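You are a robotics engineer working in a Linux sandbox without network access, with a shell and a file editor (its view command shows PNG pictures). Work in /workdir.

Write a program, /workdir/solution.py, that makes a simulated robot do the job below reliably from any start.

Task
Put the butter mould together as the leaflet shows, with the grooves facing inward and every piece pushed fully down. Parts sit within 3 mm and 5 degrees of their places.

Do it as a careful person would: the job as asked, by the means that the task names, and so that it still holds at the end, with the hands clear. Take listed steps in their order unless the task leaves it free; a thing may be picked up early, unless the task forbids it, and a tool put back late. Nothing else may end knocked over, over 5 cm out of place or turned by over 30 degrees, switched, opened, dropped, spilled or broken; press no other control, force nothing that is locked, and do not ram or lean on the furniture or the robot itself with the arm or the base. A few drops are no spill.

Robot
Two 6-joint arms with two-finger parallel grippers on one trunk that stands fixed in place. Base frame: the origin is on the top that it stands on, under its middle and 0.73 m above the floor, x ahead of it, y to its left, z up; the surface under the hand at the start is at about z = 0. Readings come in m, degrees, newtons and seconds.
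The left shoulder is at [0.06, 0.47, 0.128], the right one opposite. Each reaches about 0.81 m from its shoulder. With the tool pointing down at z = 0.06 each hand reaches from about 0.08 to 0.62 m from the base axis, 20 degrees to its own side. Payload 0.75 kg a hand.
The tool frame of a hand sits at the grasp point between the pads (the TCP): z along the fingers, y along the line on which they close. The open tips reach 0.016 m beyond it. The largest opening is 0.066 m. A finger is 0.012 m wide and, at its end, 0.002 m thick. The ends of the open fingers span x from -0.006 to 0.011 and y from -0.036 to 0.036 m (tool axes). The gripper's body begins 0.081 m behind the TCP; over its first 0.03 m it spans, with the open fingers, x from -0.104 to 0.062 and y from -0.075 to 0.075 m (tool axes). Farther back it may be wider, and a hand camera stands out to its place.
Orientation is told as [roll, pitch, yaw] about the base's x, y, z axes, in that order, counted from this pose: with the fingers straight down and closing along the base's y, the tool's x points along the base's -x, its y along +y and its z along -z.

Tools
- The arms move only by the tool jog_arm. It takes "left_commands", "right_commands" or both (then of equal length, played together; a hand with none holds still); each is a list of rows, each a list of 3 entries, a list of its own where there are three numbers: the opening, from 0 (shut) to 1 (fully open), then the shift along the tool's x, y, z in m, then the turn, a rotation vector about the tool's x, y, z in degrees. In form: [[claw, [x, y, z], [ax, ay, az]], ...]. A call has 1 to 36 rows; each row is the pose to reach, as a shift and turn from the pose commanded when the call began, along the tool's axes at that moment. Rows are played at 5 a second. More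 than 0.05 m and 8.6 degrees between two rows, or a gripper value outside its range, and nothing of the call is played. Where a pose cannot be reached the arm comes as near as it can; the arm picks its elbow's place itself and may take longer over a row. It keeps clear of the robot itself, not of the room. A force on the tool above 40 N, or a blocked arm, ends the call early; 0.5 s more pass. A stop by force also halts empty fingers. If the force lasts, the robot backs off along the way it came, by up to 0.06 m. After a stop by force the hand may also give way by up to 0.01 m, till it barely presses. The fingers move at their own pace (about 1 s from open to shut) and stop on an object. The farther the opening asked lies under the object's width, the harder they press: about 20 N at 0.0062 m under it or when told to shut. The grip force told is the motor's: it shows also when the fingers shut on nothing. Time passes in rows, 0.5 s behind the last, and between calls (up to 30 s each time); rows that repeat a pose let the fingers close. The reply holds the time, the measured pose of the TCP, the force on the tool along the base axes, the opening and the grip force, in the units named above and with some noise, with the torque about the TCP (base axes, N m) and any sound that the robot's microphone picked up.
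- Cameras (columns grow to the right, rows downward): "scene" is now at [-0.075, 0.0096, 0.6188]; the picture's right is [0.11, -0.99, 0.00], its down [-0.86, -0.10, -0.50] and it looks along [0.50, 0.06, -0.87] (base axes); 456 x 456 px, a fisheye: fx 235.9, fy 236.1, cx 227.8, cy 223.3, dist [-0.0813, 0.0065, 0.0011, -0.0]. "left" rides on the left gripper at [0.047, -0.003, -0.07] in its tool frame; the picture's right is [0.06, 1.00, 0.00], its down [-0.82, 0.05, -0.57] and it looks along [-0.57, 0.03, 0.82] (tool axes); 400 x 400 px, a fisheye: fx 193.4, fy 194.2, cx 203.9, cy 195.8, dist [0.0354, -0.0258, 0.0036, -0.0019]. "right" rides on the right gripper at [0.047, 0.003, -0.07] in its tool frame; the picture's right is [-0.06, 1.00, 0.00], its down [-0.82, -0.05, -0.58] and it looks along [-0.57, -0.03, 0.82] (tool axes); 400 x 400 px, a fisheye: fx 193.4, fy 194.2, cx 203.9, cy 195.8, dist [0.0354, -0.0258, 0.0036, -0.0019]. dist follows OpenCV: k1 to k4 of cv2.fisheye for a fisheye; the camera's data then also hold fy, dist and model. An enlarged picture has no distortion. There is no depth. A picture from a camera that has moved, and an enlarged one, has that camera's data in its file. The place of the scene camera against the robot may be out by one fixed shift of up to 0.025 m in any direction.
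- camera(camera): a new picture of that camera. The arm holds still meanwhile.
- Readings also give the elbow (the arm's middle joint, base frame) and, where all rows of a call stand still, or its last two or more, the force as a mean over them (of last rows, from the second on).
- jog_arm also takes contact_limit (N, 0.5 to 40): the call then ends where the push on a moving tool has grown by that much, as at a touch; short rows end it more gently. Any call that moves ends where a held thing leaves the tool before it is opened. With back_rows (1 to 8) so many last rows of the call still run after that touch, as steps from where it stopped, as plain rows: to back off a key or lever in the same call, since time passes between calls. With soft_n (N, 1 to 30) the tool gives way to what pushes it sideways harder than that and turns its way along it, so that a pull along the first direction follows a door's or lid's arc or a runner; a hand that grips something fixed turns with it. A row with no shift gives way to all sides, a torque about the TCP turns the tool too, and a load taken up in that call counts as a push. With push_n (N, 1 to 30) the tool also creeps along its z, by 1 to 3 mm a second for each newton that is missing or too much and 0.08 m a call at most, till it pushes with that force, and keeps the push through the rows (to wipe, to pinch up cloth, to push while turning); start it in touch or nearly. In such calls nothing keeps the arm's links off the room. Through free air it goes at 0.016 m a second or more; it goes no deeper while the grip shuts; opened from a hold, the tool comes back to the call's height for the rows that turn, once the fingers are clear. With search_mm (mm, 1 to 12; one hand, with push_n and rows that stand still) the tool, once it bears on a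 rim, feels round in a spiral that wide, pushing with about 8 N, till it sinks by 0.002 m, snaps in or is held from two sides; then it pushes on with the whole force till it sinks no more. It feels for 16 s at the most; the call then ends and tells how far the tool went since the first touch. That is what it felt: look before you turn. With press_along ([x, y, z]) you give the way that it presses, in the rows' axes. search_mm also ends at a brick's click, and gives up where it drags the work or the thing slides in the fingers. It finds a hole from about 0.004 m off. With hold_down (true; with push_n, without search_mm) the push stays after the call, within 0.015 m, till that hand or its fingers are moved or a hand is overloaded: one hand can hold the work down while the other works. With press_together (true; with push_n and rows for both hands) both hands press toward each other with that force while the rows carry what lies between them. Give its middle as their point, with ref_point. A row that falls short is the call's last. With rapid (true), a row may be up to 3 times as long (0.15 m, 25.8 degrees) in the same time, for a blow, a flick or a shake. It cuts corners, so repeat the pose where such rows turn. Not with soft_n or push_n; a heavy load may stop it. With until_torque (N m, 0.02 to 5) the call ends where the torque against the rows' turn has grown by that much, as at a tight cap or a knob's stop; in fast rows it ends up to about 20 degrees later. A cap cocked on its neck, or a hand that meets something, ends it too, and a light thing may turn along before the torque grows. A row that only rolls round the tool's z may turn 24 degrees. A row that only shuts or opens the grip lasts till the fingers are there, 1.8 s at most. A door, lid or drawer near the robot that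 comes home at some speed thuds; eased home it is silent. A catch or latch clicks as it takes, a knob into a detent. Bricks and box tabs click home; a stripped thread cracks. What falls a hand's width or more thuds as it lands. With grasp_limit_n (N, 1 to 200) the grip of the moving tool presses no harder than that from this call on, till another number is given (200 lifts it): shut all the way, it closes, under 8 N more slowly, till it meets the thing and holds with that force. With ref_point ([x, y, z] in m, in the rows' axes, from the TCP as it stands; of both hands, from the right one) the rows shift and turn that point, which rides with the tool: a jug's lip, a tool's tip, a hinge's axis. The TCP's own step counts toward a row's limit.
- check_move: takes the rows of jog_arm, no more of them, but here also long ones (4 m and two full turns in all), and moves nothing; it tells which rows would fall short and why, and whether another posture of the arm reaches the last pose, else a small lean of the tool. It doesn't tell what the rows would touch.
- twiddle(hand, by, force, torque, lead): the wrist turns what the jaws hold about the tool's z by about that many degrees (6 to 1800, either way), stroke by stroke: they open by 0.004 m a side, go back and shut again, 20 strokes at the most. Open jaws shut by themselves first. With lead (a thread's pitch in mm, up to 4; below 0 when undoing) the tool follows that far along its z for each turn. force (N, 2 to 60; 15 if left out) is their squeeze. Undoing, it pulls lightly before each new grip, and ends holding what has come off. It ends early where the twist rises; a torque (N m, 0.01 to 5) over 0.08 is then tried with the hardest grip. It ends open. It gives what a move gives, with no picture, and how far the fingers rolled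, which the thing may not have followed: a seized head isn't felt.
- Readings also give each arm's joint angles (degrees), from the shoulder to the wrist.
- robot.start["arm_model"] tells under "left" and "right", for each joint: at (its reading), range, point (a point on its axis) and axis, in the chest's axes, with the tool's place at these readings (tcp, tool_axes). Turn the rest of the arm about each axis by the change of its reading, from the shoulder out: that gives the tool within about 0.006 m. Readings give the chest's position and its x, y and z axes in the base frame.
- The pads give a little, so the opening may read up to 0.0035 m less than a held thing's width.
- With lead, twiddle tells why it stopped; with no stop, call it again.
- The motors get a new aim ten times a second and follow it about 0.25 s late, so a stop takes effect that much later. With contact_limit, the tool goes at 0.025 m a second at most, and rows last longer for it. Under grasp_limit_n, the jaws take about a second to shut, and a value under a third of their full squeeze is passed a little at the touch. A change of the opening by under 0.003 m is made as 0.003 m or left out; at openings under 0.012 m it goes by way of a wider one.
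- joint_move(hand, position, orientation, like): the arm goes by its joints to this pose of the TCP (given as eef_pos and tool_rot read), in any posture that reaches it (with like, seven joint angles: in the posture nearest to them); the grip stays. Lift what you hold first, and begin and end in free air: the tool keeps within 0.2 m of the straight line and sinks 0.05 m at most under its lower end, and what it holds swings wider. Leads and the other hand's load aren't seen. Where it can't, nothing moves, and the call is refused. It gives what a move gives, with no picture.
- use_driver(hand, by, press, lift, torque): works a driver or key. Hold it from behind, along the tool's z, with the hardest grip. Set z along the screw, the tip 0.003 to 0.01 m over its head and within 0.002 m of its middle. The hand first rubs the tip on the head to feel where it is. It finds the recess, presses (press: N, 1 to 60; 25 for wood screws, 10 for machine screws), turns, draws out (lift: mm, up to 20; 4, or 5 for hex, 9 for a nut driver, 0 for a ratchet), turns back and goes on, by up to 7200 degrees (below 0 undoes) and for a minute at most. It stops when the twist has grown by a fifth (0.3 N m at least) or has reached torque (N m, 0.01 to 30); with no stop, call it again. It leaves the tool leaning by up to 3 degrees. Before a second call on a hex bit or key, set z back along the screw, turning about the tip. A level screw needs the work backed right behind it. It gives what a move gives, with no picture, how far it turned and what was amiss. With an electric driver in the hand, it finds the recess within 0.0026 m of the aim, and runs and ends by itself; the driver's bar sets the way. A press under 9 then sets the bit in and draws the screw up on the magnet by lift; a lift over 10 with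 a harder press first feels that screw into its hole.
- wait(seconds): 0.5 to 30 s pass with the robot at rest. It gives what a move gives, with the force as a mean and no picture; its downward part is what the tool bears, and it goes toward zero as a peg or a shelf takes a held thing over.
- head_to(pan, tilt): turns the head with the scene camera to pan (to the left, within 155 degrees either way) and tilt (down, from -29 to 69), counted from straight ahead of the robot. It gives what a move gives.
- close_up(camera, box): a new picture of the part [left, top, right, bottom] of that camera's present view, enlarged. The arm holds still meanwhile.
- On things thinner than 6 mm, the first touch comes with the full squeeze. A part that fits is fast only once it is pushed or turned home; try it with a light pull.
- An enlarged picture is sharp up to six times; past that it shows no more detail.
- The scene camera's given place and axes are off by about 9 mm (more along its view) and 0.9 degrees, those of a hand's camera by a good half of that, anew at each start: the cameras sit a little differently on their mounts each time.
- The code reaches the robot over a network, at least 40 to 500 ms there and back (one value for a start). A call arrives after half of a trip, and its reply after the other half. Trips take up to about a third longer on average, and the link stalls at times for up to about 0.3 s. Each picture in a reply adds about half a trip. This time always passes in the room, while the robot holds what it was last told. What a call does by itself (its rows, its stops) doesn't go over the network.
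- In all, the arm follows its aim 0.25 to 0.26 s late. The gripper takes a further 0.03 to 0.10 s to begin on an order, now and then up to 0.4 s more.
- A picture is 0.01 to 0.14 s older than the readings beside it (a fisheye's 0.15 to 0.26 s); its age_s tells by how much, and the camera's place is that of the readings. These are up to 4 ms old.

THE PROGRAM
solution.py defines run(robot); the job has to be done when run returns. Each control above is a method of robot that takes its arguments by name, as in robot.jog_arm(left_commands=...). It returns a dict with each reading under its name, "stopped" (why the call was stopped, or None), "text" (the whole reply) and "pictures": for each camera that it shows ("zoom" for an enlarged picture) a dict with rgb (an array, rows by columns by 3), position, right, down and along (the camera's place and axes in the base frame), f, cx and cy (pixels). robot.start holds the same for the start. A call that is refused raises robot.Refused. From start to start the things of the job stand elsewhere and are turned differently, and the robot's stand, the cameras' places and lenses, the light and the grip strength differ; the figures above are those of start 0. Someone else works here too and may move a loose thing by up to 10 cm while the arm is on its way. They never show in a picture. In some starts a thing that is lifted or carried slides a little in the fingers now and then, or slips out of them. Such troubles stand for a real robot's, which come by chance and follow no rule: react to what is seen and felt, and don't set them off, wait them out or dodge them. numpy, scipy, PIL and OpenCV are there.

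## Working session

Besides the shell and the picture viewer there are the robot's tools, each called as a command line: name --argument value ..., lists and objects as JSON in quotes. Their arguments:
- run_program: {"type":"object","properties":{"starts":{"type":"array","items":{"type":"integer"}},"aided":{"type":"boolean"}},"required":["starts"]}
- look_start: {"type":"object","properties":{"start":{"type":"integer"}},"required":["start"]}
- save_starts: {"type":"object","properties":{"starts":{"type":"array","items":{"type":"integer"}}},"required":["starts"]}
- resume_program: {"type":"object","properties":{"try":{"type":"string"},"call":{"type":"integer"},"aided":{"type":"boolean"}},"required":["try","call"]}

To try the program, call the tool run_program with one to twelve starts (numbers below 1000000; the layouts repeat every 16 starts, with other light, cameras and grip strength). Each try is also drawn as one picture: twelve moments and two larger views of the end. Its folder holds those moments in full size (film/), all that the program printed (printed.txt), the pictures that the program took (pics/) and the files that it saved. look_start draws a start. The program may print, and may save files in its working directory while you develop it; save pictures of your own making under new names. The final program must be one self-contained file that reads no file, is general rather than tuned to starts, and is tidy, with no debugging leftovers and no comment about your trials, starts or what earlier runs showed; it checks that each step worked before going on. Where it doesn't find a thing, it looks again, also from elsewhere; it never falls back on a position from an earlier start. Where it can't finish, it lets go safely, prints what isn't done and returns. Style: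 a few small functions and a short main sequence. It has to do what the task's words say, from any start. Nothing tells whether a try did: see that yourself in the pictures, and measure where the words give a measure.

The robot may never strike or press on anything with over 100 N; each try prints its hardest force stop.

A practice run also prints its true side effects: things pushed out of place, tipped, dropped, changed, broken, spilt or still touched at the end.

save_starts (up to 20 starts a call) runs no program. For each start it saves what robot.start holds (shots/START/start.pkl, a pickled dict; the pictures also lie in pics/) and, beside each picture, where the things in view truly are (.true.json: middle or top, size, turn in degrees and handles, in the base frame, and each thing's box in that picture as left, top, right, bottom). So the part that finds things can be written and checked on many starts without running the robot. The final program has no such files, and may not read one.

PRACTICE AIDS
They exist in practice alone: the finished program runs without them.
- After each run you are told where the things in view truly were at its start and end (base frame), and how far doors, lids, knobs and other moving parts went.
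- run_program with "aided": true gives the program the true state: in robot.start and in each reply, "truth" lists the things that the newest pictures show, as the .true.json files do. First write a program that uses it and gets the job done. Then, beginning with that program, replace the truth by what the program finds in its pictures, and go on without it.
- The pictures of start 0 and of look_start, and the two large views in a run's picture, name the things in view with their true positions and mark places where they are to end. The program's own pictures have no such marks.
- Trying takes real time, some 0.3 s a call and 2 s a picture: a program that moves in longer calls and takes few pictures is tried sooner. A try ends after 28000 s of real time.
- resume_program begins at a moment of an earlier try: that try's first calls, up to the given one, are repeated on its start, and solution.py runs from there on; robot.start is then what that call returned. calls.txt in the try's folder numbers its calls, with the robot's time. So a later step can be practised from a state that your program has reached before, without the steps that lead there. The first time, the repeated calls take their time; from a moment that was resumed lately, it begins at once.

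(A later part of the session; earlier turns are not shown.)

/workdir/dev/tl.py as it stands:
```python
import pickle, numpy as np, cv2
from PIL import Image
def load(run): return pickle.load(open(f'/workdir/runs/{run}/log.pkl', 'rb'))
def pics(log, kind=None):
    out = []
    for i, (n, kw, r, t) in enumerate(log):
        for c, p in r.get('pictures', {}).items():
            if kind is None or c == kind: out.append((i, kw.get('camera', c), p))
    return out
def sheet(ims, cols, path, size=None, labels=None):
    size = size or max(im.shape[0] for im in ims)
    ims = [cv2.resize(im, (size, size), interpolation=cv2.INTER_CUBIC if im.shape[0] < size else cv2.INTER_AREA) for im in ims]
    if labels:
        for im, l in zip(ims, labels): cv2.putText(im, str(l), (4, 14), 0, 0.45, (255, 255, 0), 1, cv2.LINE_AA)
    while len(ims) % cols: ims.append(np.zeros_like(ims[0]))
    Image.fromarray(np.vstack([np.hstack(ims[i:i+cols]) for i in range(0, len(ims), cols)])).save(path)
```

View /tmp/a.png

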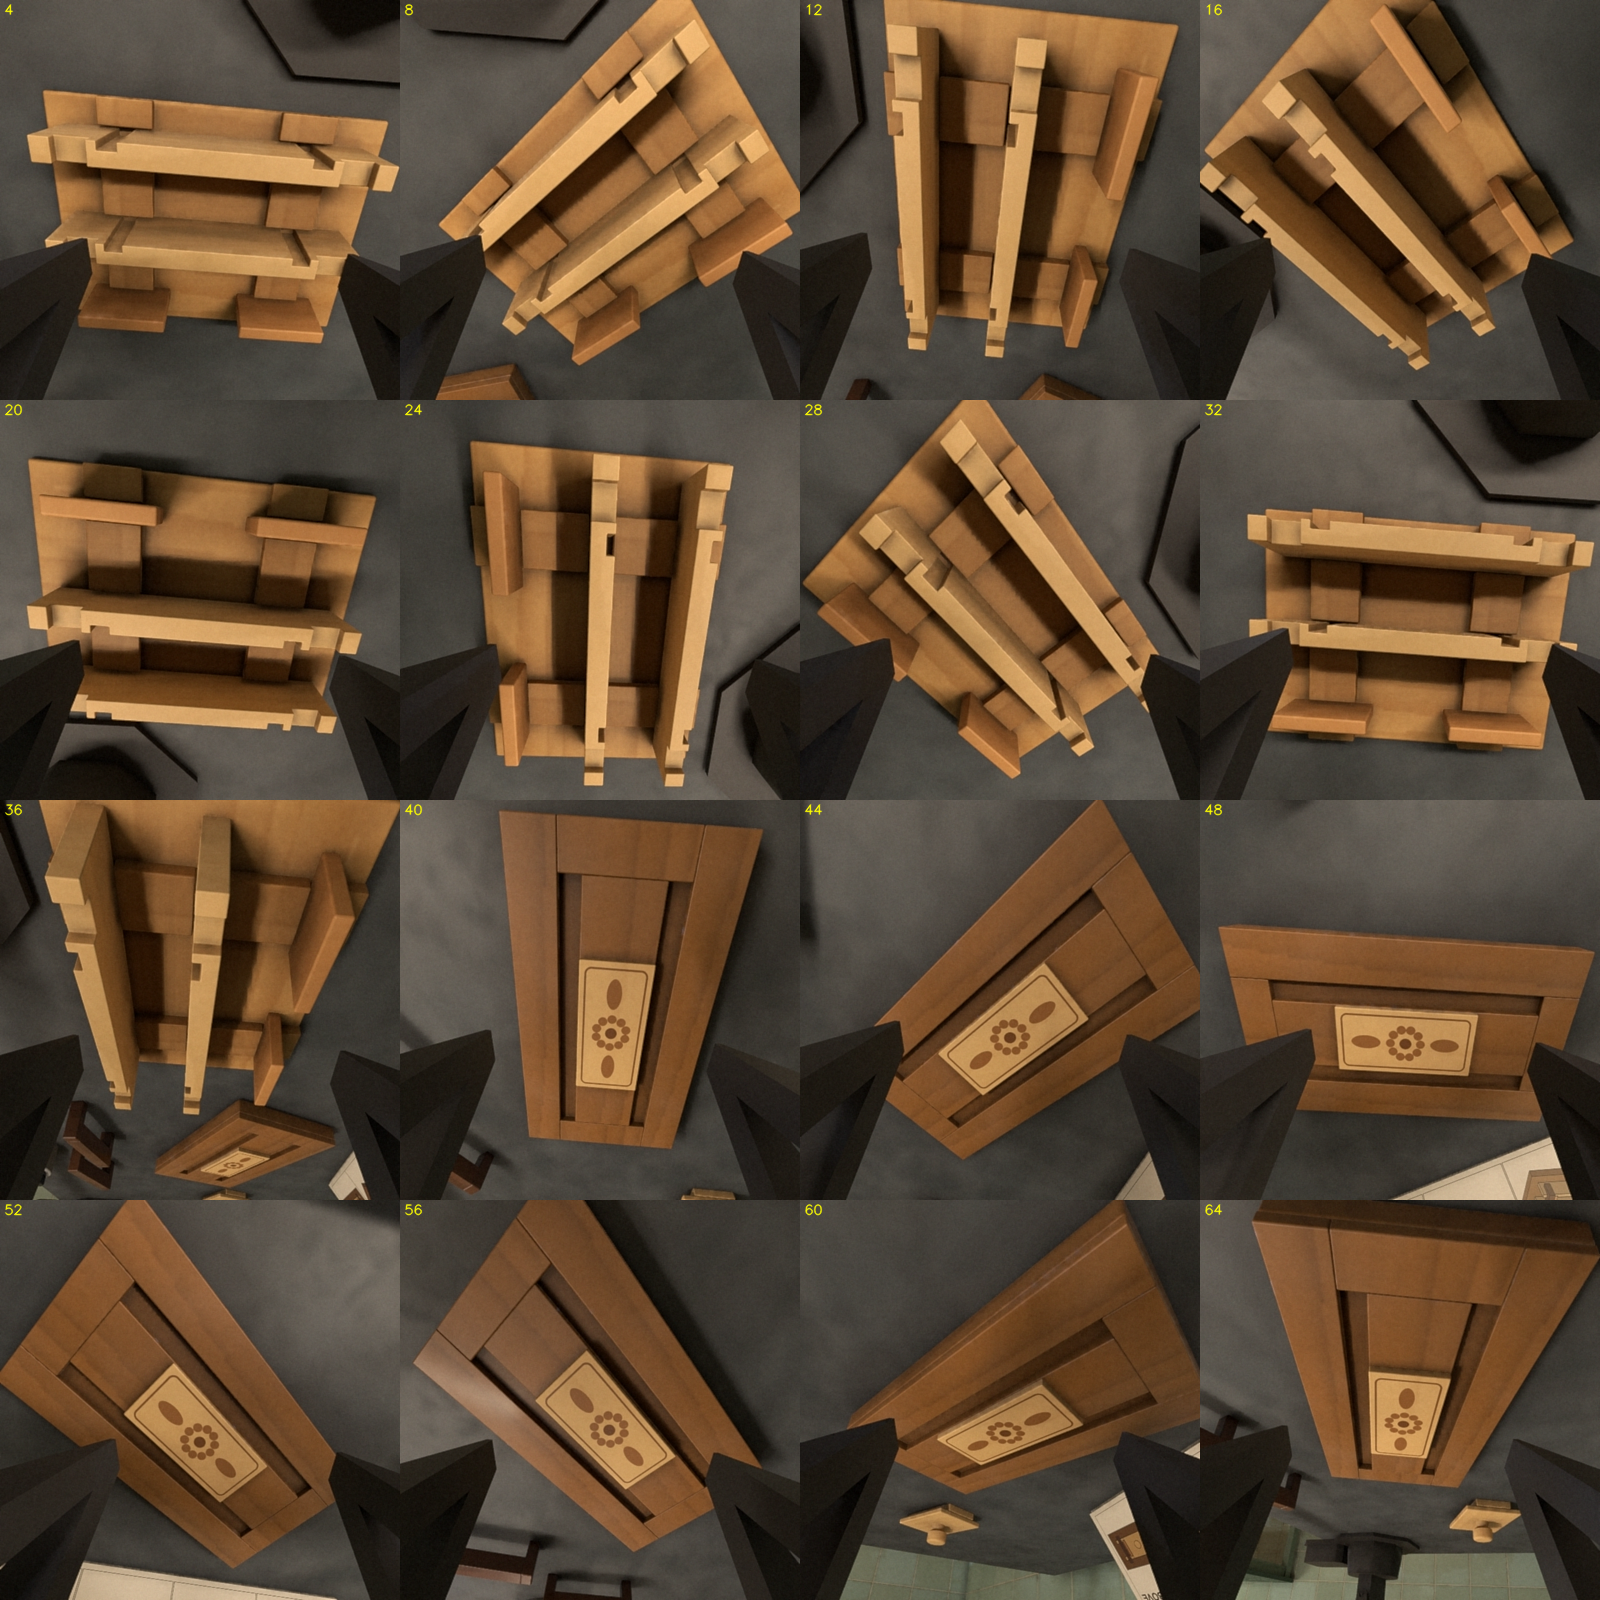

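View /tmp/b.png

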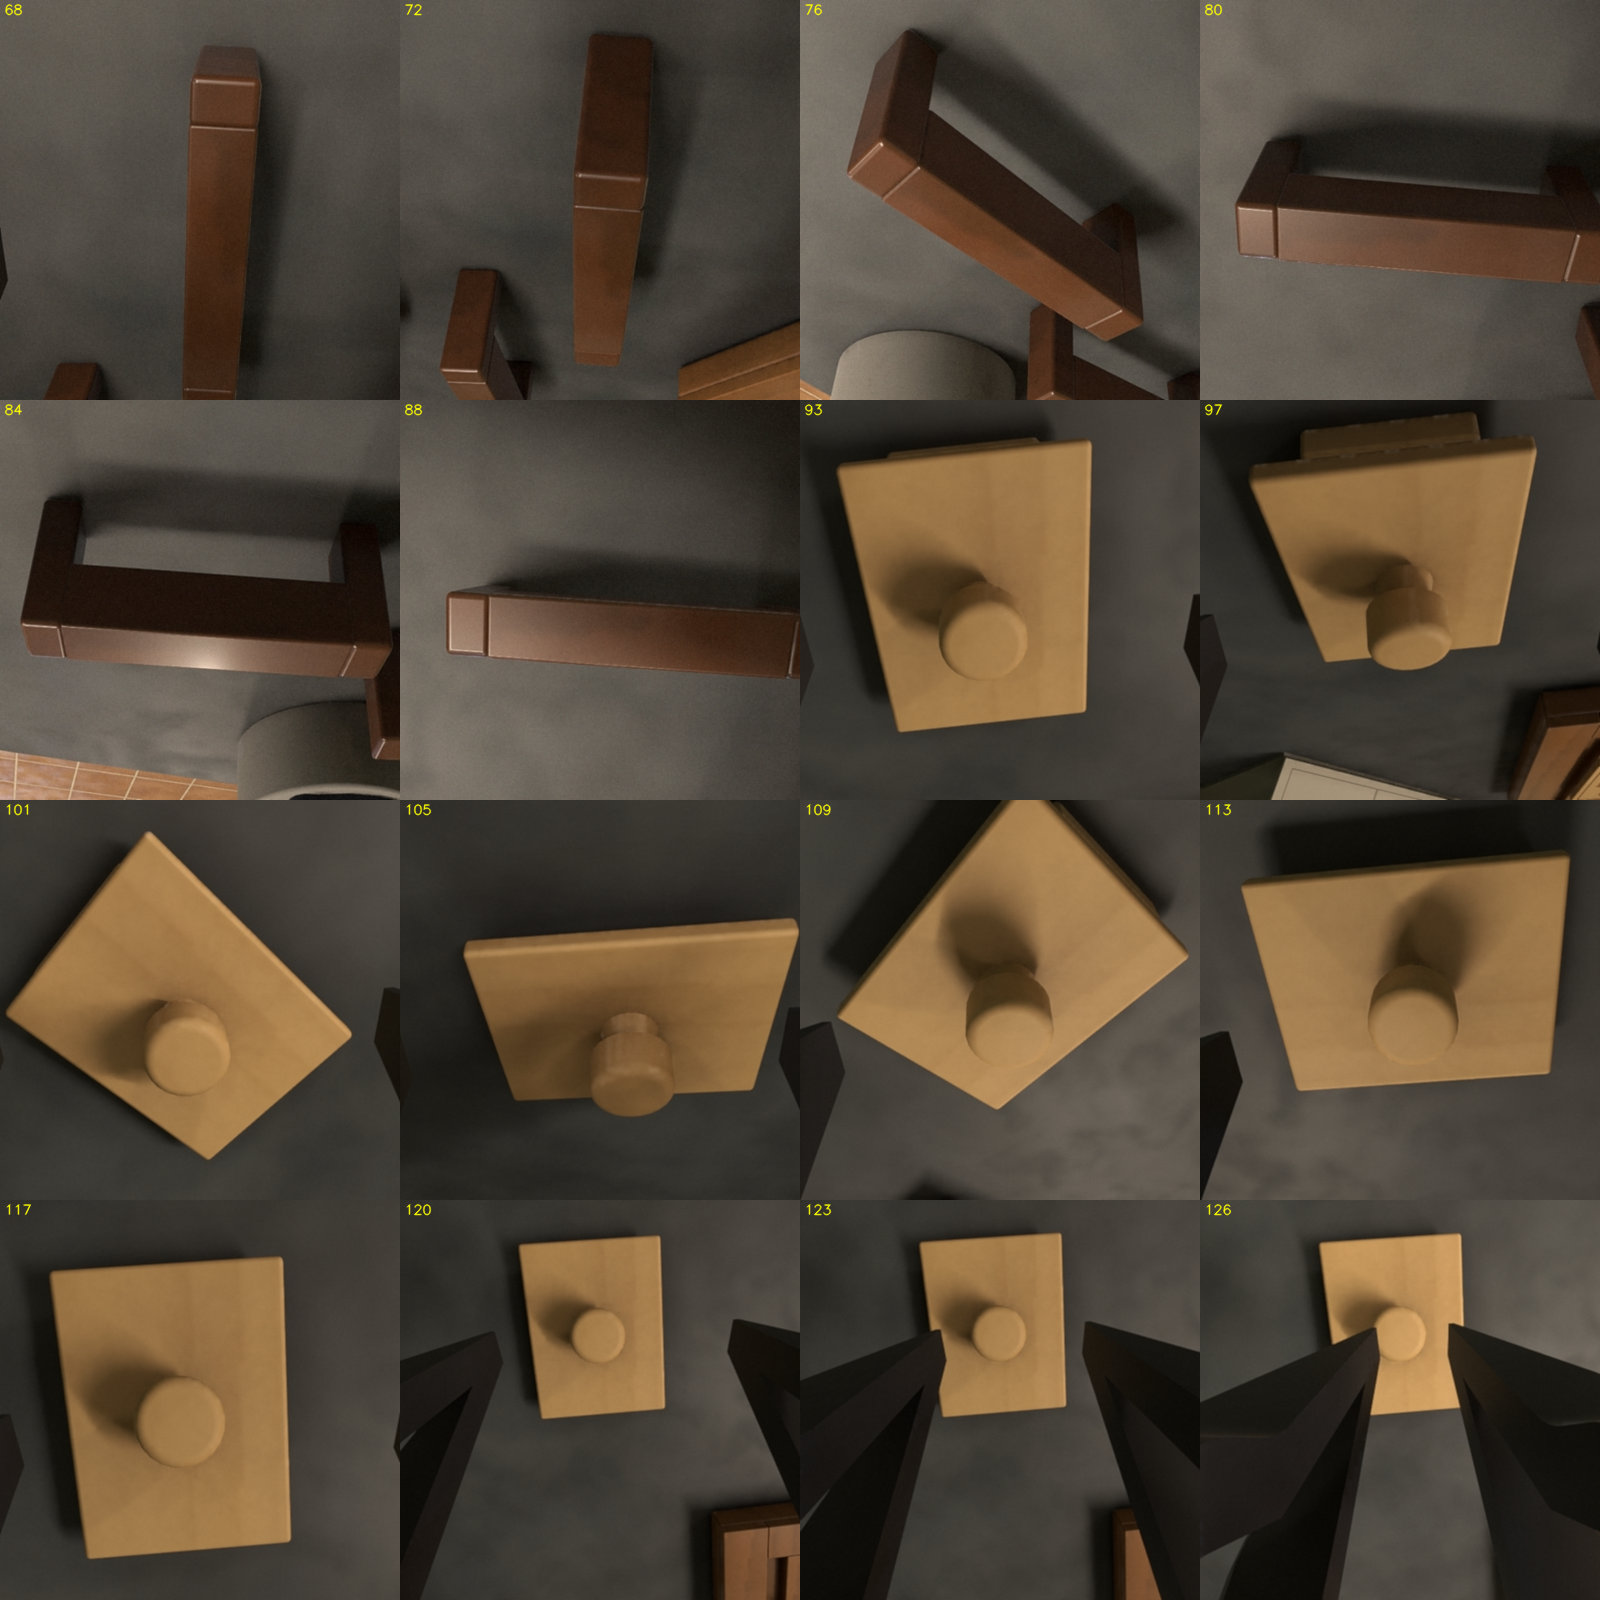

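```bash
cd /workdir/dev && cat > geo.py <<'EOF'
"""dimension measurement by bundle fit (development only)"""
import numpy as np, cv2, itertools
from scipy.spatial.transform import Rotation as Rot
from scipy.ndimage import map_coordinates
from scipy.optimize import least_squares
from tl import *
def pose(p=(0,0,0), yaw=0):
    T=np.eye(4); T[:3,:3]=Rot.from_euler('z',yaw,degrees=True).as_matrix(); T[:3,3]=p; return T
def tw(v):
    T=np.eye(4); T[:3,:3]=Rot.from_rotvec(v[3:]).as_matrix(); T[:3,3]=v[:3]; return T
def campose(p):
    T=np.eye(4); u,s,vt=np.linalg.svd(np.c_[p['right'],p['down'],p['along']]); T[:3,:3]=u@vt; T[:3,3]=p['position']; return T
def xf(T,P): return P@T[:3,:3].T+T[:3,3]
inv=np.linalg.inv
def proj(p,X):
    x,y,z=X.T
    if 'dist' in p:
        r=np.hypot(x,y)+1e-12; th=np.arctan2(r,z); k=p['dist']
        td=th*(1+k[0]*th**2+k[1]*th**4+k[2]*th**6+k[3]*th**8)
        return np.c_[p['cx']+p['f']*td*x/r,p['cy']+p['fy']*td*y/r]
    z=np.maximum(z,1e-3)
    return np.c_[p['cx']+p['f']*x/z,p['cy']+p['f']*y/z]
def inside(B,P):
    return ((P[:,None]>B[None,:,0])&(P[:,None]<B[None,:,1])).all(2).any(1)
def samples(B,step=0.002):
    """returns box idx, weights (n,3) in 0..1, axis"""
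    out=[]
    for b in range(len(B)):
        for ax in range(3):
            o=[a for a in range(3) if a!=ax]
            n=max(1,int((B[b,1,ax]-B[b,0,ax])/step))
            for s in itertools.product((0,1),repeat=2):
                w=np.zeros((n,3)); w[:,ax]=(np.arange(n)+.5)/n; w[:,o]=s
                P=B[b,0]+w*(B[b,1]-B[b,0]); c=0
                for q in itertools.product((-1,1),repeat=2):
                    d=np.zeros(3); d[o]=q; c=c+inside(B,P+d*5e-5)
                for k in np.where(c%2==1)[0]: out.append([b,ax,*w[k]])
    return np.array(out)
def pts(B,S):
    b=S[:,0].astype(int); return B[b,0]+S[:,2:]*(B[b,1]-B[b,0])
def hidden(B,o,P,e=3e-4):
    d=P-o; d=np.where(abs(d)<1e-9,1e-9,d)
    t0=(B[None,:,0]+e*0.1-o)/d[:,None]; t1=(B[None,:,1]-e*0.1-o)/d[:,None]
    lo=np.minimum(t0,t1).max(2); hi=np.maximum(t0,t1).min(2)
    return ((lo<hi)&(hi>0)&(lo<1-e/np.linalg.norm(d,axis=1)[:,None])).any(1)
def feat(p):
    if 'g' not in p:
        p['g']=cv2.GaussianBlur(p['rgb'].astype(np.float32),(0,0),0.6)
    return p['g']
def search(p,uv,n,rng):
    g=feat(p); s=np.arange(-rng-1,rng+1.01,0.5); t=np.c_[-n[:,1],n[:,0]]
    prof=0
    for a in (-2,0,2):
        q=uv[:,None]+n[:,None]*s[None,:,None]+a*t[:,None]
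        prof=prof+cv2.remap(g,q[...,0].astype(np.float32),q[...,1].astype(np.float32),cv2.INTER_CUBIC,borderMode=cv2.BORDER_REPLICATE)/3
    d=np.linalg.norm(prof[:,2:]-prof[:,:-2],axis=2); s=s[1:-1]
    pk=(d[:,1:-1]>=d[:,2:])&(d[:,1:-1]>d[:,:-2])
    sc=np.where(pk,np.minimum(d[:,1:-1],14)*np.exp(-.5*(s[1:-1]/(rng*.6))**2),0)
    k=sc.argmax(1)+1; i=np.arange(len(k))
    a,b,c=d[i,k-1],d[i,k],d[i,k+1]
    off=s[k]+0.25*(a-c)/np.minimum(a-2*b+c,-1e-6)
    return off,np.where(sc.max(1)>0,b,0)
def visible(p,C,bodies,k,S):
    B,T=bodies[k]; P=xf(T,pts(B,S)); D=np.eye(3)[S[:,1].astype(int)]@T[:3,:3].T
    Ci=inv(C); uv=proj(p,xf(Ci,P)); t=proj(p,xf(Ci,P+D*1e-3))-uv; l=np.linalg.norm(t,axis=1); t/=l[:,None]+1e-9
    h,w=p['rgb'].shape[:2]
    ok=(uv>4).all(1)&(uv<w-5).all(1)&(l>0.4)
    for B2,T2 in bodies:
        Ti=inv(T2); ok&=~hidden(B2,xf(Ti,C[:3,3]),xf(Ti,P))
    return ok,uv,np.c_[-t[:,1],t[:,0]]
def bundle(views,Cs,make,th,sig,rngs,cam_sig=(0.03,0.1),show=True):
    names=list(th); th=dict(th)
    for rng in rngs:
        bodies=make(th); Ss=[samples(B) for B,T in bodies]; obs=[]
        for vi,(p,C) in enumerate(zip(views,Cs)):
            for k in range(len(bodies)):
                ok,uv,n=visible(p,C,bodies,k,Ss[k])
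                if ok.sum()==0: continue
                off,st=search(p,uv[ok],n[ok],rng); g=st>4
                obs.append((vi,k,Ss[k][ok][g],(uv[ok]+n[ok]*off[:,None])[g],n[ok][g]))
        def res(th,Cs,only=None):
            bodies=make(th); out=[]
            for vi,k,S,q,n in obs:
                if only is not None and vi!=only: out.append(np.zeros(len(S))); continue
                out.append(((proj(views[vi],xf(inv(Cs[vi])@bodies[k][1],pts(bodies[k][0],S)))-q)*n).sum(1))
            return np.concatenate(out)
        vid=np.concatenate([np.full(len(o[2]),o[0]) for o in obs])
        free=[a for a in names if sig.get(a,sig['*'])>0 and rng<=sig.get('from',99)]
        r=res(th,Cs); J=np.zeros((len(r),len(free)+6*len(Cs)))
        for j,a in enumerate(free): J[:,j]=(res({**th,a:th[a]+1e-5},Cs)-r)/1e-5
        for j in range(6):
            d=(res(th,[C@tw(np.eye(6)[j]*1e-5) for C in Cs])-r)/1e-5
            J[np.arange(len(r)),len(free)+6*vid+j]=d
        pr=np.array([1/sig.get(a,sig['*'])**2 for a in free]+([1/cam_sig[0]**2]*3+[1/cam_sig[1]**2]*3)*len(Cs))
        x=np.zeros(J.shape[1])
        for it in range(6):
            e=r+J@x; w=1/(1+(e/max(0.35,rng/5))**2)
            H=J.T@(J*w[:,None])+np.diag(pr); x=-np.linalg.solve(H,J.T@(w*r))
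        for j,a in enumerate(free): th[a]+=x[j]
        Cs=[C@tw(x[len(free)+6*i:][:6]) for i,C in enumerate(Cs)]
    e=res(th,Cs)
    if show: print('median |e|',np.median(abs(e)).round(3),len(e),{a:round(float(v)*1000,2) for a,v in th.items()})
    return th,Cs
def draw(p,C,bodies,scale=2):
    im=cv2.resize(p['rgb'],None,fx=scale,fy=scale,interpolation=cv2.INTER_CUBIC)
    for k,(B,T) in enumerate(bodies):
        S=samples(B,0.002); ok,uv,n=visible(p,C,bodies,k,S)
        for q in uv[ok]: cv2.circle(im,tuple(np.round(((q+.5)*scale-.5)*16).astype(int)),10,(0,255,0),-1,cv2.LINE_AA,4)
    return im
def coarse(p,C,bodies,centre,span=(0.03,0.03),yaws=range(-8,9,2),dzs=(-0.012,-0.006,0,0.006,0.012)):
    """search camera shift in image plane / depth / roll by edge support"""
    g=feat(p); gx=cv2.Sobel(g,-1,1,0)/8; gy=cv2.Sobel(g,-1,0,1)/8
    Jxx=(gx*gx).sum(2); Jxy=(gx*gy).sum(2); Jyy=(gy*gy).sum(2); m=np.sqrt(Jxx+Jyy)+1e-6
    a=np.minimum(m,8)/m**2
    c2=cv2.GaussianBlur((Jxx-Jyy)*a,(0,0),2); s2=cv2.GaussianBlur(2*Jxy*a,(0,0),2)
    P=[];D=[]
    for k,(B,T) in enumerate(bodies):
        S=samples(B,0.004); ok,uv,n=visible({**p,'rgb':np.zeros((2000,2000,3))} if 0 else p,C,bodies,k,S)
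        P.append(xf(T,pts(B,S))[ok]); D.append((np.eye(3)[S[:,1].astype(int)]@T[:3,:3].T)[ok])
    P=np.vstack(P); D=np.vstack(D); best=(-1,None); N=g.shape[0]
    for yaw in yaws:
      for dz in dzs:
        M=pose(centre)@pose((0,0,dz),yaw)@pose(-np.array(centre))
        C1=inv(M)@C
        # shifts by camera rotation
        X=xf(inv(C1),P); uv=proj(p,X); t=proj(p,xf(inv(C1),P+D*1e-3))-uv; ang=2*np.arctan2(t[:,0],-t[:,1])
        for rx in np.arange(-7,7.1,0.5):
            Rs=Rot.from_rotvec(np.radians([[rx,ry,0] for ry in np.arange(-7,7.1,0.5)])).as_matrix()
            q=proj(p,np.einsum('kij,nj->kni',Rs,X).reshape(-1,3)).round().astype(int).reshape(len(Rs),-1,2)
            ok=((q>=0)&(q<N)).all(2); q=q.clip(0,N-1)
            sc=((c2[q[...,1],q[...,0]]*np.cos(ang)+s2[q[...,1],q[...,0]]*np.sin(ang))*ok).sum(1)
            k=sc.argmax()
            if sc[k]>best[0]:
                E=np.eye(4); E[:3,:3]=Rs[k].T; best=(sc[k],C1@E)
    return best[1]
def box(x0,x1,y0,y1,z0,z1): return [[min(x0,x1),min(y0,y1),z0],[max(x0,x1),max(y0,y1),z1]]
def base_boxes(t):
    L,W,H,F,sl,yi,yo,px,py,ph=[t[k] for k in 'L W H F sl yi yo px py ph'.split()]
    return np.array([box(-L,L,-W,W,0,F),box(-L,L,yo,W,F,H),box(-L,L,-yo,-W,F,H),box(sl,L,-yo,yo,F,H),box(-sl,-L,-yo,yo,F,H),box(-sl,sl,-yi,yi,F,H),box(-px,px,-py,py,H,ph)])
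EOF
cat > m1.py <<'EOF'
from geo import *
L=load('005_start3'); Z={i:p for i,c,p in pics(L,'zoom')}
V=[Z[i] for i in (40,44,48,52,56,60,64)]
th=dict(L=.13,W=.075,H=.03,F=.02,sl=.103,yi=.026,yo=.042,px=.052,py=.025,ph=.034)
T=pose((0.333,0.048,0),-115)
make=lambda t:[(base_boxes(t),T)]
Cs=[coarse(p,campose(p),make(th),(0.333,0.048,0.03)) for p in V]
th,Cs=bundle(V,Cs,make,th,{'*':0.002,'L':0,'ph':0,'from':5},[12,12,8,8,5,5,5,5,3,3,3,2,2,2])
for p,C in zip(V,Cs):
    E=C@inv(campose(p)); print((C[:3,3]-p['position']).round(4),np.degrees(Rot.from_matrix(E[:3,:3]).as_rotvec()).round(2))
sheet([draw(p,C,make(th)) for p,C in zip(V,Cs)][:6],3,'/tmp/a.png',size=600)
pickle.dump(Cs,open('m1.pkl','wb'))
EOF
time python3 m1.py
```

```text
median |e| 0.118 9542 {'L': 130.0, 'W': 74.96, 'H': 27.74, 'F': 27.66, 'sl': 102.91, 'yi': 26.79, 'yo': 42.27, 'px': 54.06, 'py': 26.46, 'ph': 34.0}
[ 0.0013  0.0075 -0.0015] [-0.28  2.12  0.38]
[-0.0003  0.0055  0.0006] [0.04 2.29 0.49]
[0.0015 0.0035 0.0028] [0.28 2.94 0.4 ]
[0.0036 0.003  0.0031] [0.01 3.11 0.28]
[ 0.0039  0.0083 -0.0024] [-0.6   2.02  0.17]
[-0.0007  0.0024  0.0048] [0.12 3.26 0.88]
[-0.0008  0.0036 -0.0015] [-1.34  1.47  0.4 ]
real	0m21.183s
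user	0m22.078s
sys	0m0.251s
```

View /tmp/a.png

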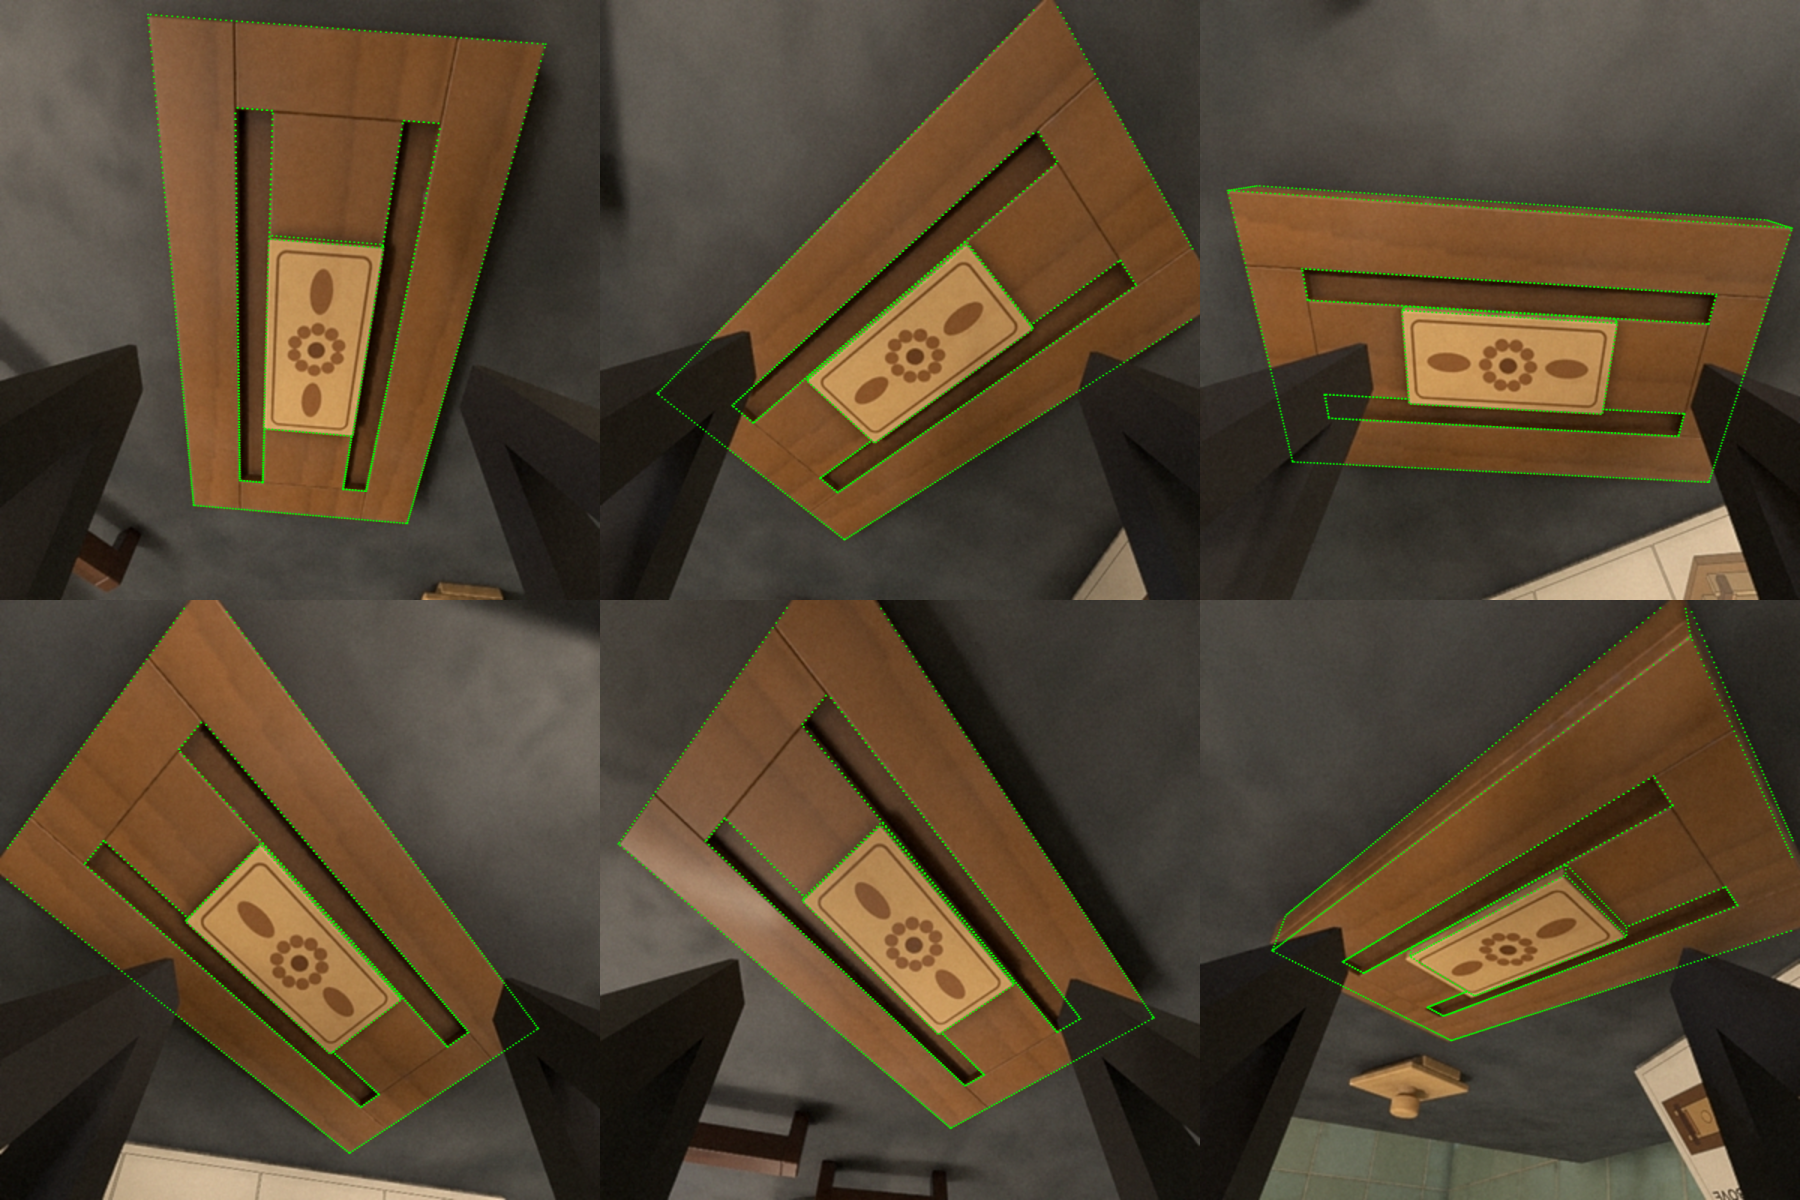

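```bash
cd /workdir/dev && cat >> geo.py <<'EOF'
def long_boxes(t):
    # grooves on -y side ; z from 0
    L,T,H,g0,g1,gd,n0,n1,nz=[t[k] for k in 'bL bT bH g0 g1 gd n0 n1 nz'.split()]
    B=[box(-g0,g0,-T,T,0,H)]
    for s in (-1,1):
        B+=[box(s*g0,s*g1,-T+gd,T,0,H),box(s*g1,s*n0,-T,T,0,H),box(s*n0,s*n1,-T,T,0,nz),box(s*n1,s*L,-T,T,0,H)]
    return np.array(B)
def end_boxes(t): return np.array([box(-t['eL'],t['eL'],-t['eT'],t['eT'],0,t['eH'])])
def rack_boxes(t):
    B=[box(-t['rL'],t['rL'],-t['rW'],t['rW'],0,0.006)]
    for s in (-1,1):
        for a,b in [(-t['ya'],-t['y1']),(-t['y2'],-t['y3']),(t['y3'],t['y4']),(t['y5'],t['yb'])]:
            B.append(box(s*t['c0'],s*t['c1'],a,b,0.006,0.016))
    return np.array(B)
EOF
cat > m2.py <<'EOF'
from geo import *
L=load('005_start3'); Z={i:p for i,c,p in pics(L,'zoom')}
V=[Z[i] for i in (4,8,12,16,20,24,28,32,36)]
th=dict(bL=.102,bT=.007,bH=.06,g0=.055,g1=.0665,gd=.006,n0=.071,n1=.091,nz=.05,eL=.032,eT=.005,eH=.052,rL=.115,rW=.085,ya=.085,yb=.085,y1=.068,y2=.052,y3=.008,y4=.054,y5=.066,c0=.04,c1=.08)
for k in range(4): th.update({f'x{k}':0,f'w{k}':0,f'r{k}':0})
T=pose((0.267,0.38,0),-91)
def make(t):
    P=lambda k,x,y: T@pose((x+t[f'x{k}'],y+t[f'w{k}'],0.006),np.degrees(t[f'r{k}']*10))
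    return [(rack_boxes(t),T),(long_boxes(t),P(0,0,0)),(long_boxes(t),P(1,0,-.06)),(end_boxes(t),P(2,.06,.06)),(end_boxes(t),P(3,-.06,.06))]
Cs=[coarse(p,campose(p),make(th),(0.267,0.38,0.04)) for p in V]
th,Cs=bundle(V,Cs,make,th,{'*':0.001,'bL':0,'bH':0,'from':3},[8,8,5,5,3,3,3,3,3,2,2,2,2])
for p,C in zip(V,Cs):
    E=C@inv(campose(p)); print((C[:3,3]-p['position']).round(4),np.degrees(Rot.from_matrix(E[:3,:3]).as_rotvec()).round(2))
sheet([draw(p,C,make(th)) for p,C in zip(V,Cs)][:9:2]+[draw(V[5],Cs[5],make(th))],3,'/tmp/a.png',size=640)
pickle.dump((th,Cs),open('m2.pkl','wb'))
EOF
time python3 m2.py
```

```text
median |e| 0.182 15792 {'bL': 102.0, 'bT': 6.9, 'bH': 60.0, 'g0': 54.3, 'g1': 65.86, 'gd': 4.97, 'n0': 71.24, 'n1': 91.06, 'nz': 52.18, 'eL': 31.43, 'eT': 4.85, 'eH': 51.19, 'rL': 114.7, 'rW': 84.79, 'ya': 84.99, 'yb': 85.26, 'y1': 67.39, 'y2': 51.86, 'y3': 8.88, 'y4': 53.37, 'y5': 65.44, 'c0': 42.28, 'c1': 77.86, 'x0': 0.07, 'w0': 0.14, 'r0': -0.03, 'x1': 0.09, 'w1': -0.07, 'r1': 0.02, 'x2': 0.33, 'w2': 0.34, 'r2': 0.29, 'x3': -0.17, 'w3': 0.45, 'r3': -0.14}
[-0.0012 -0.0004  0.0006] [-0.93  2.61  0.18]
[-0.0025  0.0005 -0.0013] [-1.1   1.9   0.16]
[-0.0012  0.0021 -0.003 ] [-1.36  1.55  0.25]
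[ 0.0008  0.0041 -0.0046] [-1.7   1.43  0.32]
[ 0.0036  0.0045 -0.0045] [-1.61  1.88  0.28]
[ 0.0035 -0.0004  0.0002] [-1.85  2.29 -0.02]
[ 0.0011 -0.0003  0.0005] [-0.99  2.81  0.29]
[-0.0001 -0.0002  0.0024] [-1.33  2.38  0.1 ]
[ 0.0012 -0.0011 -0.0018] [-1.71 -0.06  0.26]
real	0m35.910s
user	0m37.593s
sys	0m0.176s
```

View /tmp/a.png

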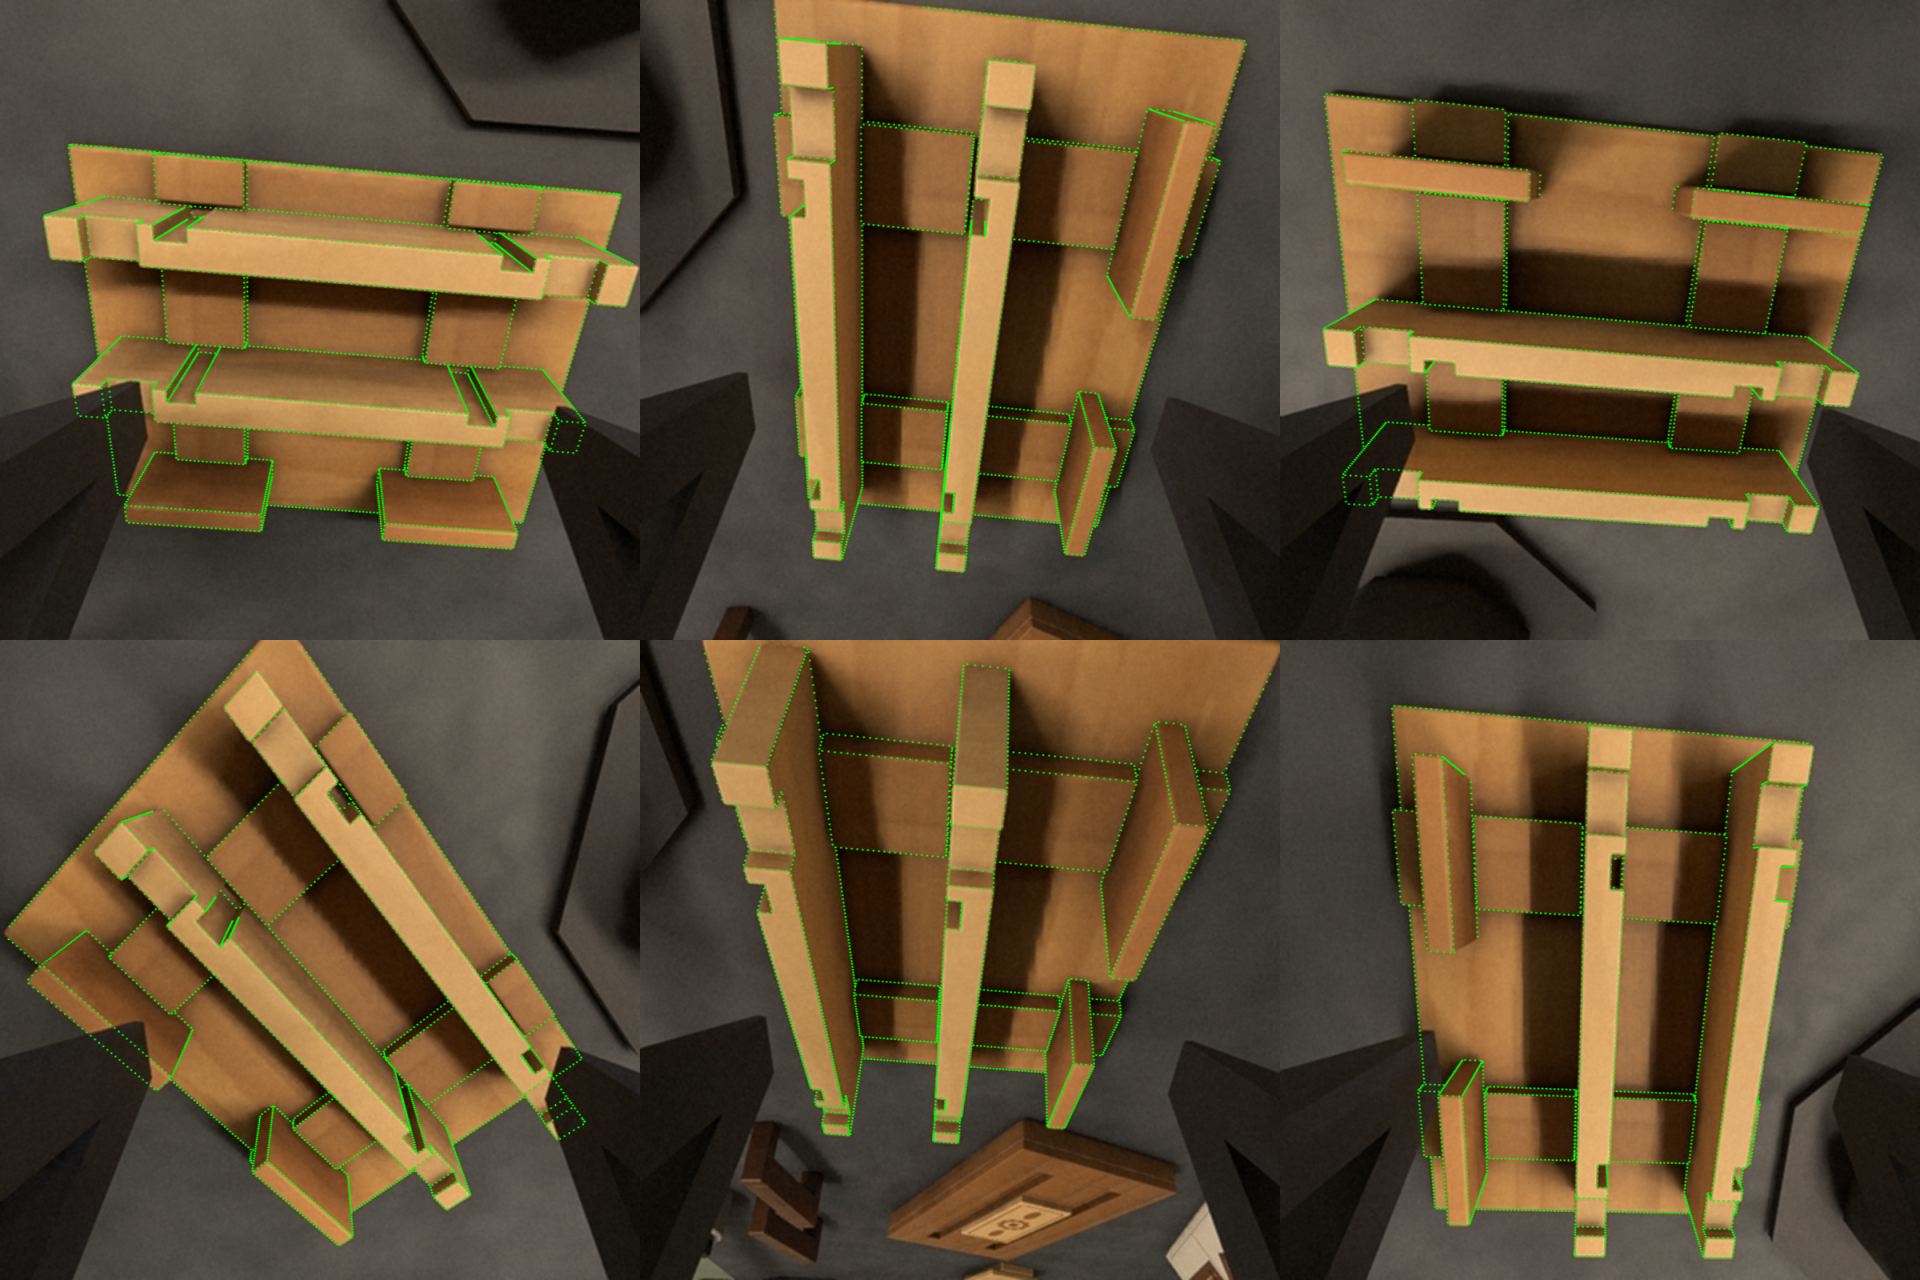

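```bash
cd /workdir/dev && cat >> geo.py <<'EOF'
def yoke_boxes(t):
    a,yi,yo,zb,H=[t[k] for k in 'yT yin yout zb yH'.split()]
    return np.array([box(-a,a,-yi,yi,zb,H),box(-a,a,yi,yo,0,H),box(-a,a,-yi,-yo,0,H)])
def presser_boxes(t):
    return np.array([box(-t['qx'],t['qx'],-t['qy'],t['qy'],0,t['z1']),box(-t['pL'],t['pL'],-t['pW'],t['pW'],t['z1'],t['z2'])])
EOF
cat > m3.py <<'EOF'
from geo import *
L=load('005_start3'); Z={i:p for i,c,p in pics(L,'zoom')}
V=[Z[i] for i in (68,72,76,80,84,88)]
th=dict(yT=.009,yin=.0425,yout=.055,zb=.028,yH=.051)
T=pose((0.134,0.108,0),-169)
make=lambda t:[(yoke_boxes(t),T)]
Cs=[coarse(p,campose(p),make(th),(0.134,0.108,0.03),yaws=range(-2,3,1),dzs=(-.006,-.003,0,.003,.006)) for p in V]
th,Cs=bundle(V,Cs,make,th,{'*':0.002,'yout':0,'from':8},[12,12,8,8,8,5,5,5,3,3,3,3,3],cam_sig=(0.002,0.01))
for p,C in zip(V,Cs):
    E=C@inv(campose(p)); print((C[:3,3]-p['position']).round(4),np.degrees(Rot.from_matrix(E[:3,:3]).as_rotvec()).round(2))
ims=[draw(p,C,make(th)) for p,C in zip(V,Cs)][1:5]
V=[Z[i] for i in (93,97,101,105,109,113,117)]
th=dict(qx=.0535,qy=.0265,z1=.010,z2=.018,pL=.0535,pW=.0415)
T=pose((0.35,-0.269,0),63)
make=lambda t:[(presser_boxes(t),T)]
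Cs=[coarse(p,campose(p),make(th),(0.35,-0.269,0.02)) for p in V]
th,Cs=bundle(V,Cs,make,th,{'*':0.002,'pL':0,'from':8},[12,12,12,8,8,8,5,5,5,3,3,3,3,3],cam_sig=(0.005,0.03))
for p,C in zip(V,Cs):
    E=C@inv(campose(p)); print((C[:3,3]-p['position']).round(4),np.degrees(Rot.from_matrix(E[:3,:3]).as_rotvec()).round(2))
pickle.dump((th,Cs),open('m3.pkl','wb'))
ims+=[draw(p,C,make(th)) for p,C in zip(V,Cs)][:4]
sheet(ims,4,'/tmp/a.png',size=480)
# slot depth: sweep
V=[Z[i] for i in (40,44,48,52,56,60,64)]; Cs=pickle.load(open('m1.pkl','rb')); T=pose((0.333,0.048,0),-115)
for F in np.arange(0.010,0.026,0.001):
    t=dict(L=.13,W=.075,H=.028,F=F,sl=.103,yi=.02675,yo=.04225,px=.054,py=.0265,ph=.034); B=base_boxes(t); S=samples(B); S=S[(abs(pts(B,S)[:,2]-F)<1e-6)]
    o=[]
    for p,C in zip(V,Cs):
        ok,uv,n=visible(p,C,[(B,T)],0,S); off,st=search(p,uv[ok],n[ok],1); o.append(st*(abs(off)<.5))
    print(round(F,3),np.concatenate(o).mean().round(2))
EOF
time python3 m3.py
```

```text
median |e| 0.247 1275 {'yT': 8.82, 'yin': 42.45, 'yout': 55.0, 'zb': 25.42, 'yH': 49.03}
[ 0.0028  0.0116 -0.0072] [-0.92  3.05  0.28]
[-0.0001  0.0036 -0.0041] [0.55 2.08 0.84]
[0.0016 0.0028 0.0003] [ 0.19  1.63 -0.18]
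[ 0.0107  0.0046 -0.0017] [ 0.58  3.41 -0.19]
[ 0.0069  0.0046 -0.0045] [-1.04  3.32 -0.02]
[ 0.0013 -0.0193 -0.0009] [ 9.06 -0.23 -0.14]
median |e| 0.156 1890 {'qx': 53.79, 'qy': 26.12, 'z1': 9.16, 'z2': 17.91, 'pL': 53.5, 'pW': 41.34}
[ 0.0015  0.0007 -0.0036] [ 2.15  2.07 -0.93]
[ 0.0048  0.0049 -0.    ] [ 2.51  0.56 -1.18]
[ 0.0063 -0.0039 -0.0005] [ 2.71  3.31 -0.7 ]
[-0.0001 -0.0037 -0.0037] [-0.18  2.05 -2.  ]
[ 0.0014  0.0023 -0.004 ] [ 2.77  1.75 -0.8 ]
[-0.0004 -0.0007 -0.0051] [ 2.5   2.34 -0.82]
[ 0.0025 -0.0028 -0.004 ] [ 2.15  2.74 -0.89]
0.01 1.88
0.011 2.01
0.012 1.45
0.013 1.33
0.014 1.1
0.015 1.77
0.016 1.33
0.017 1.54
0.018 1.99
0.019 2.52
0.02 4.56
0.021 6.45
0.022 0.69
0.023 0.42
0.024 1.17
0.025 2.86
real	0m7.732s
user	0m8.402s
sys	0m0.164s
```

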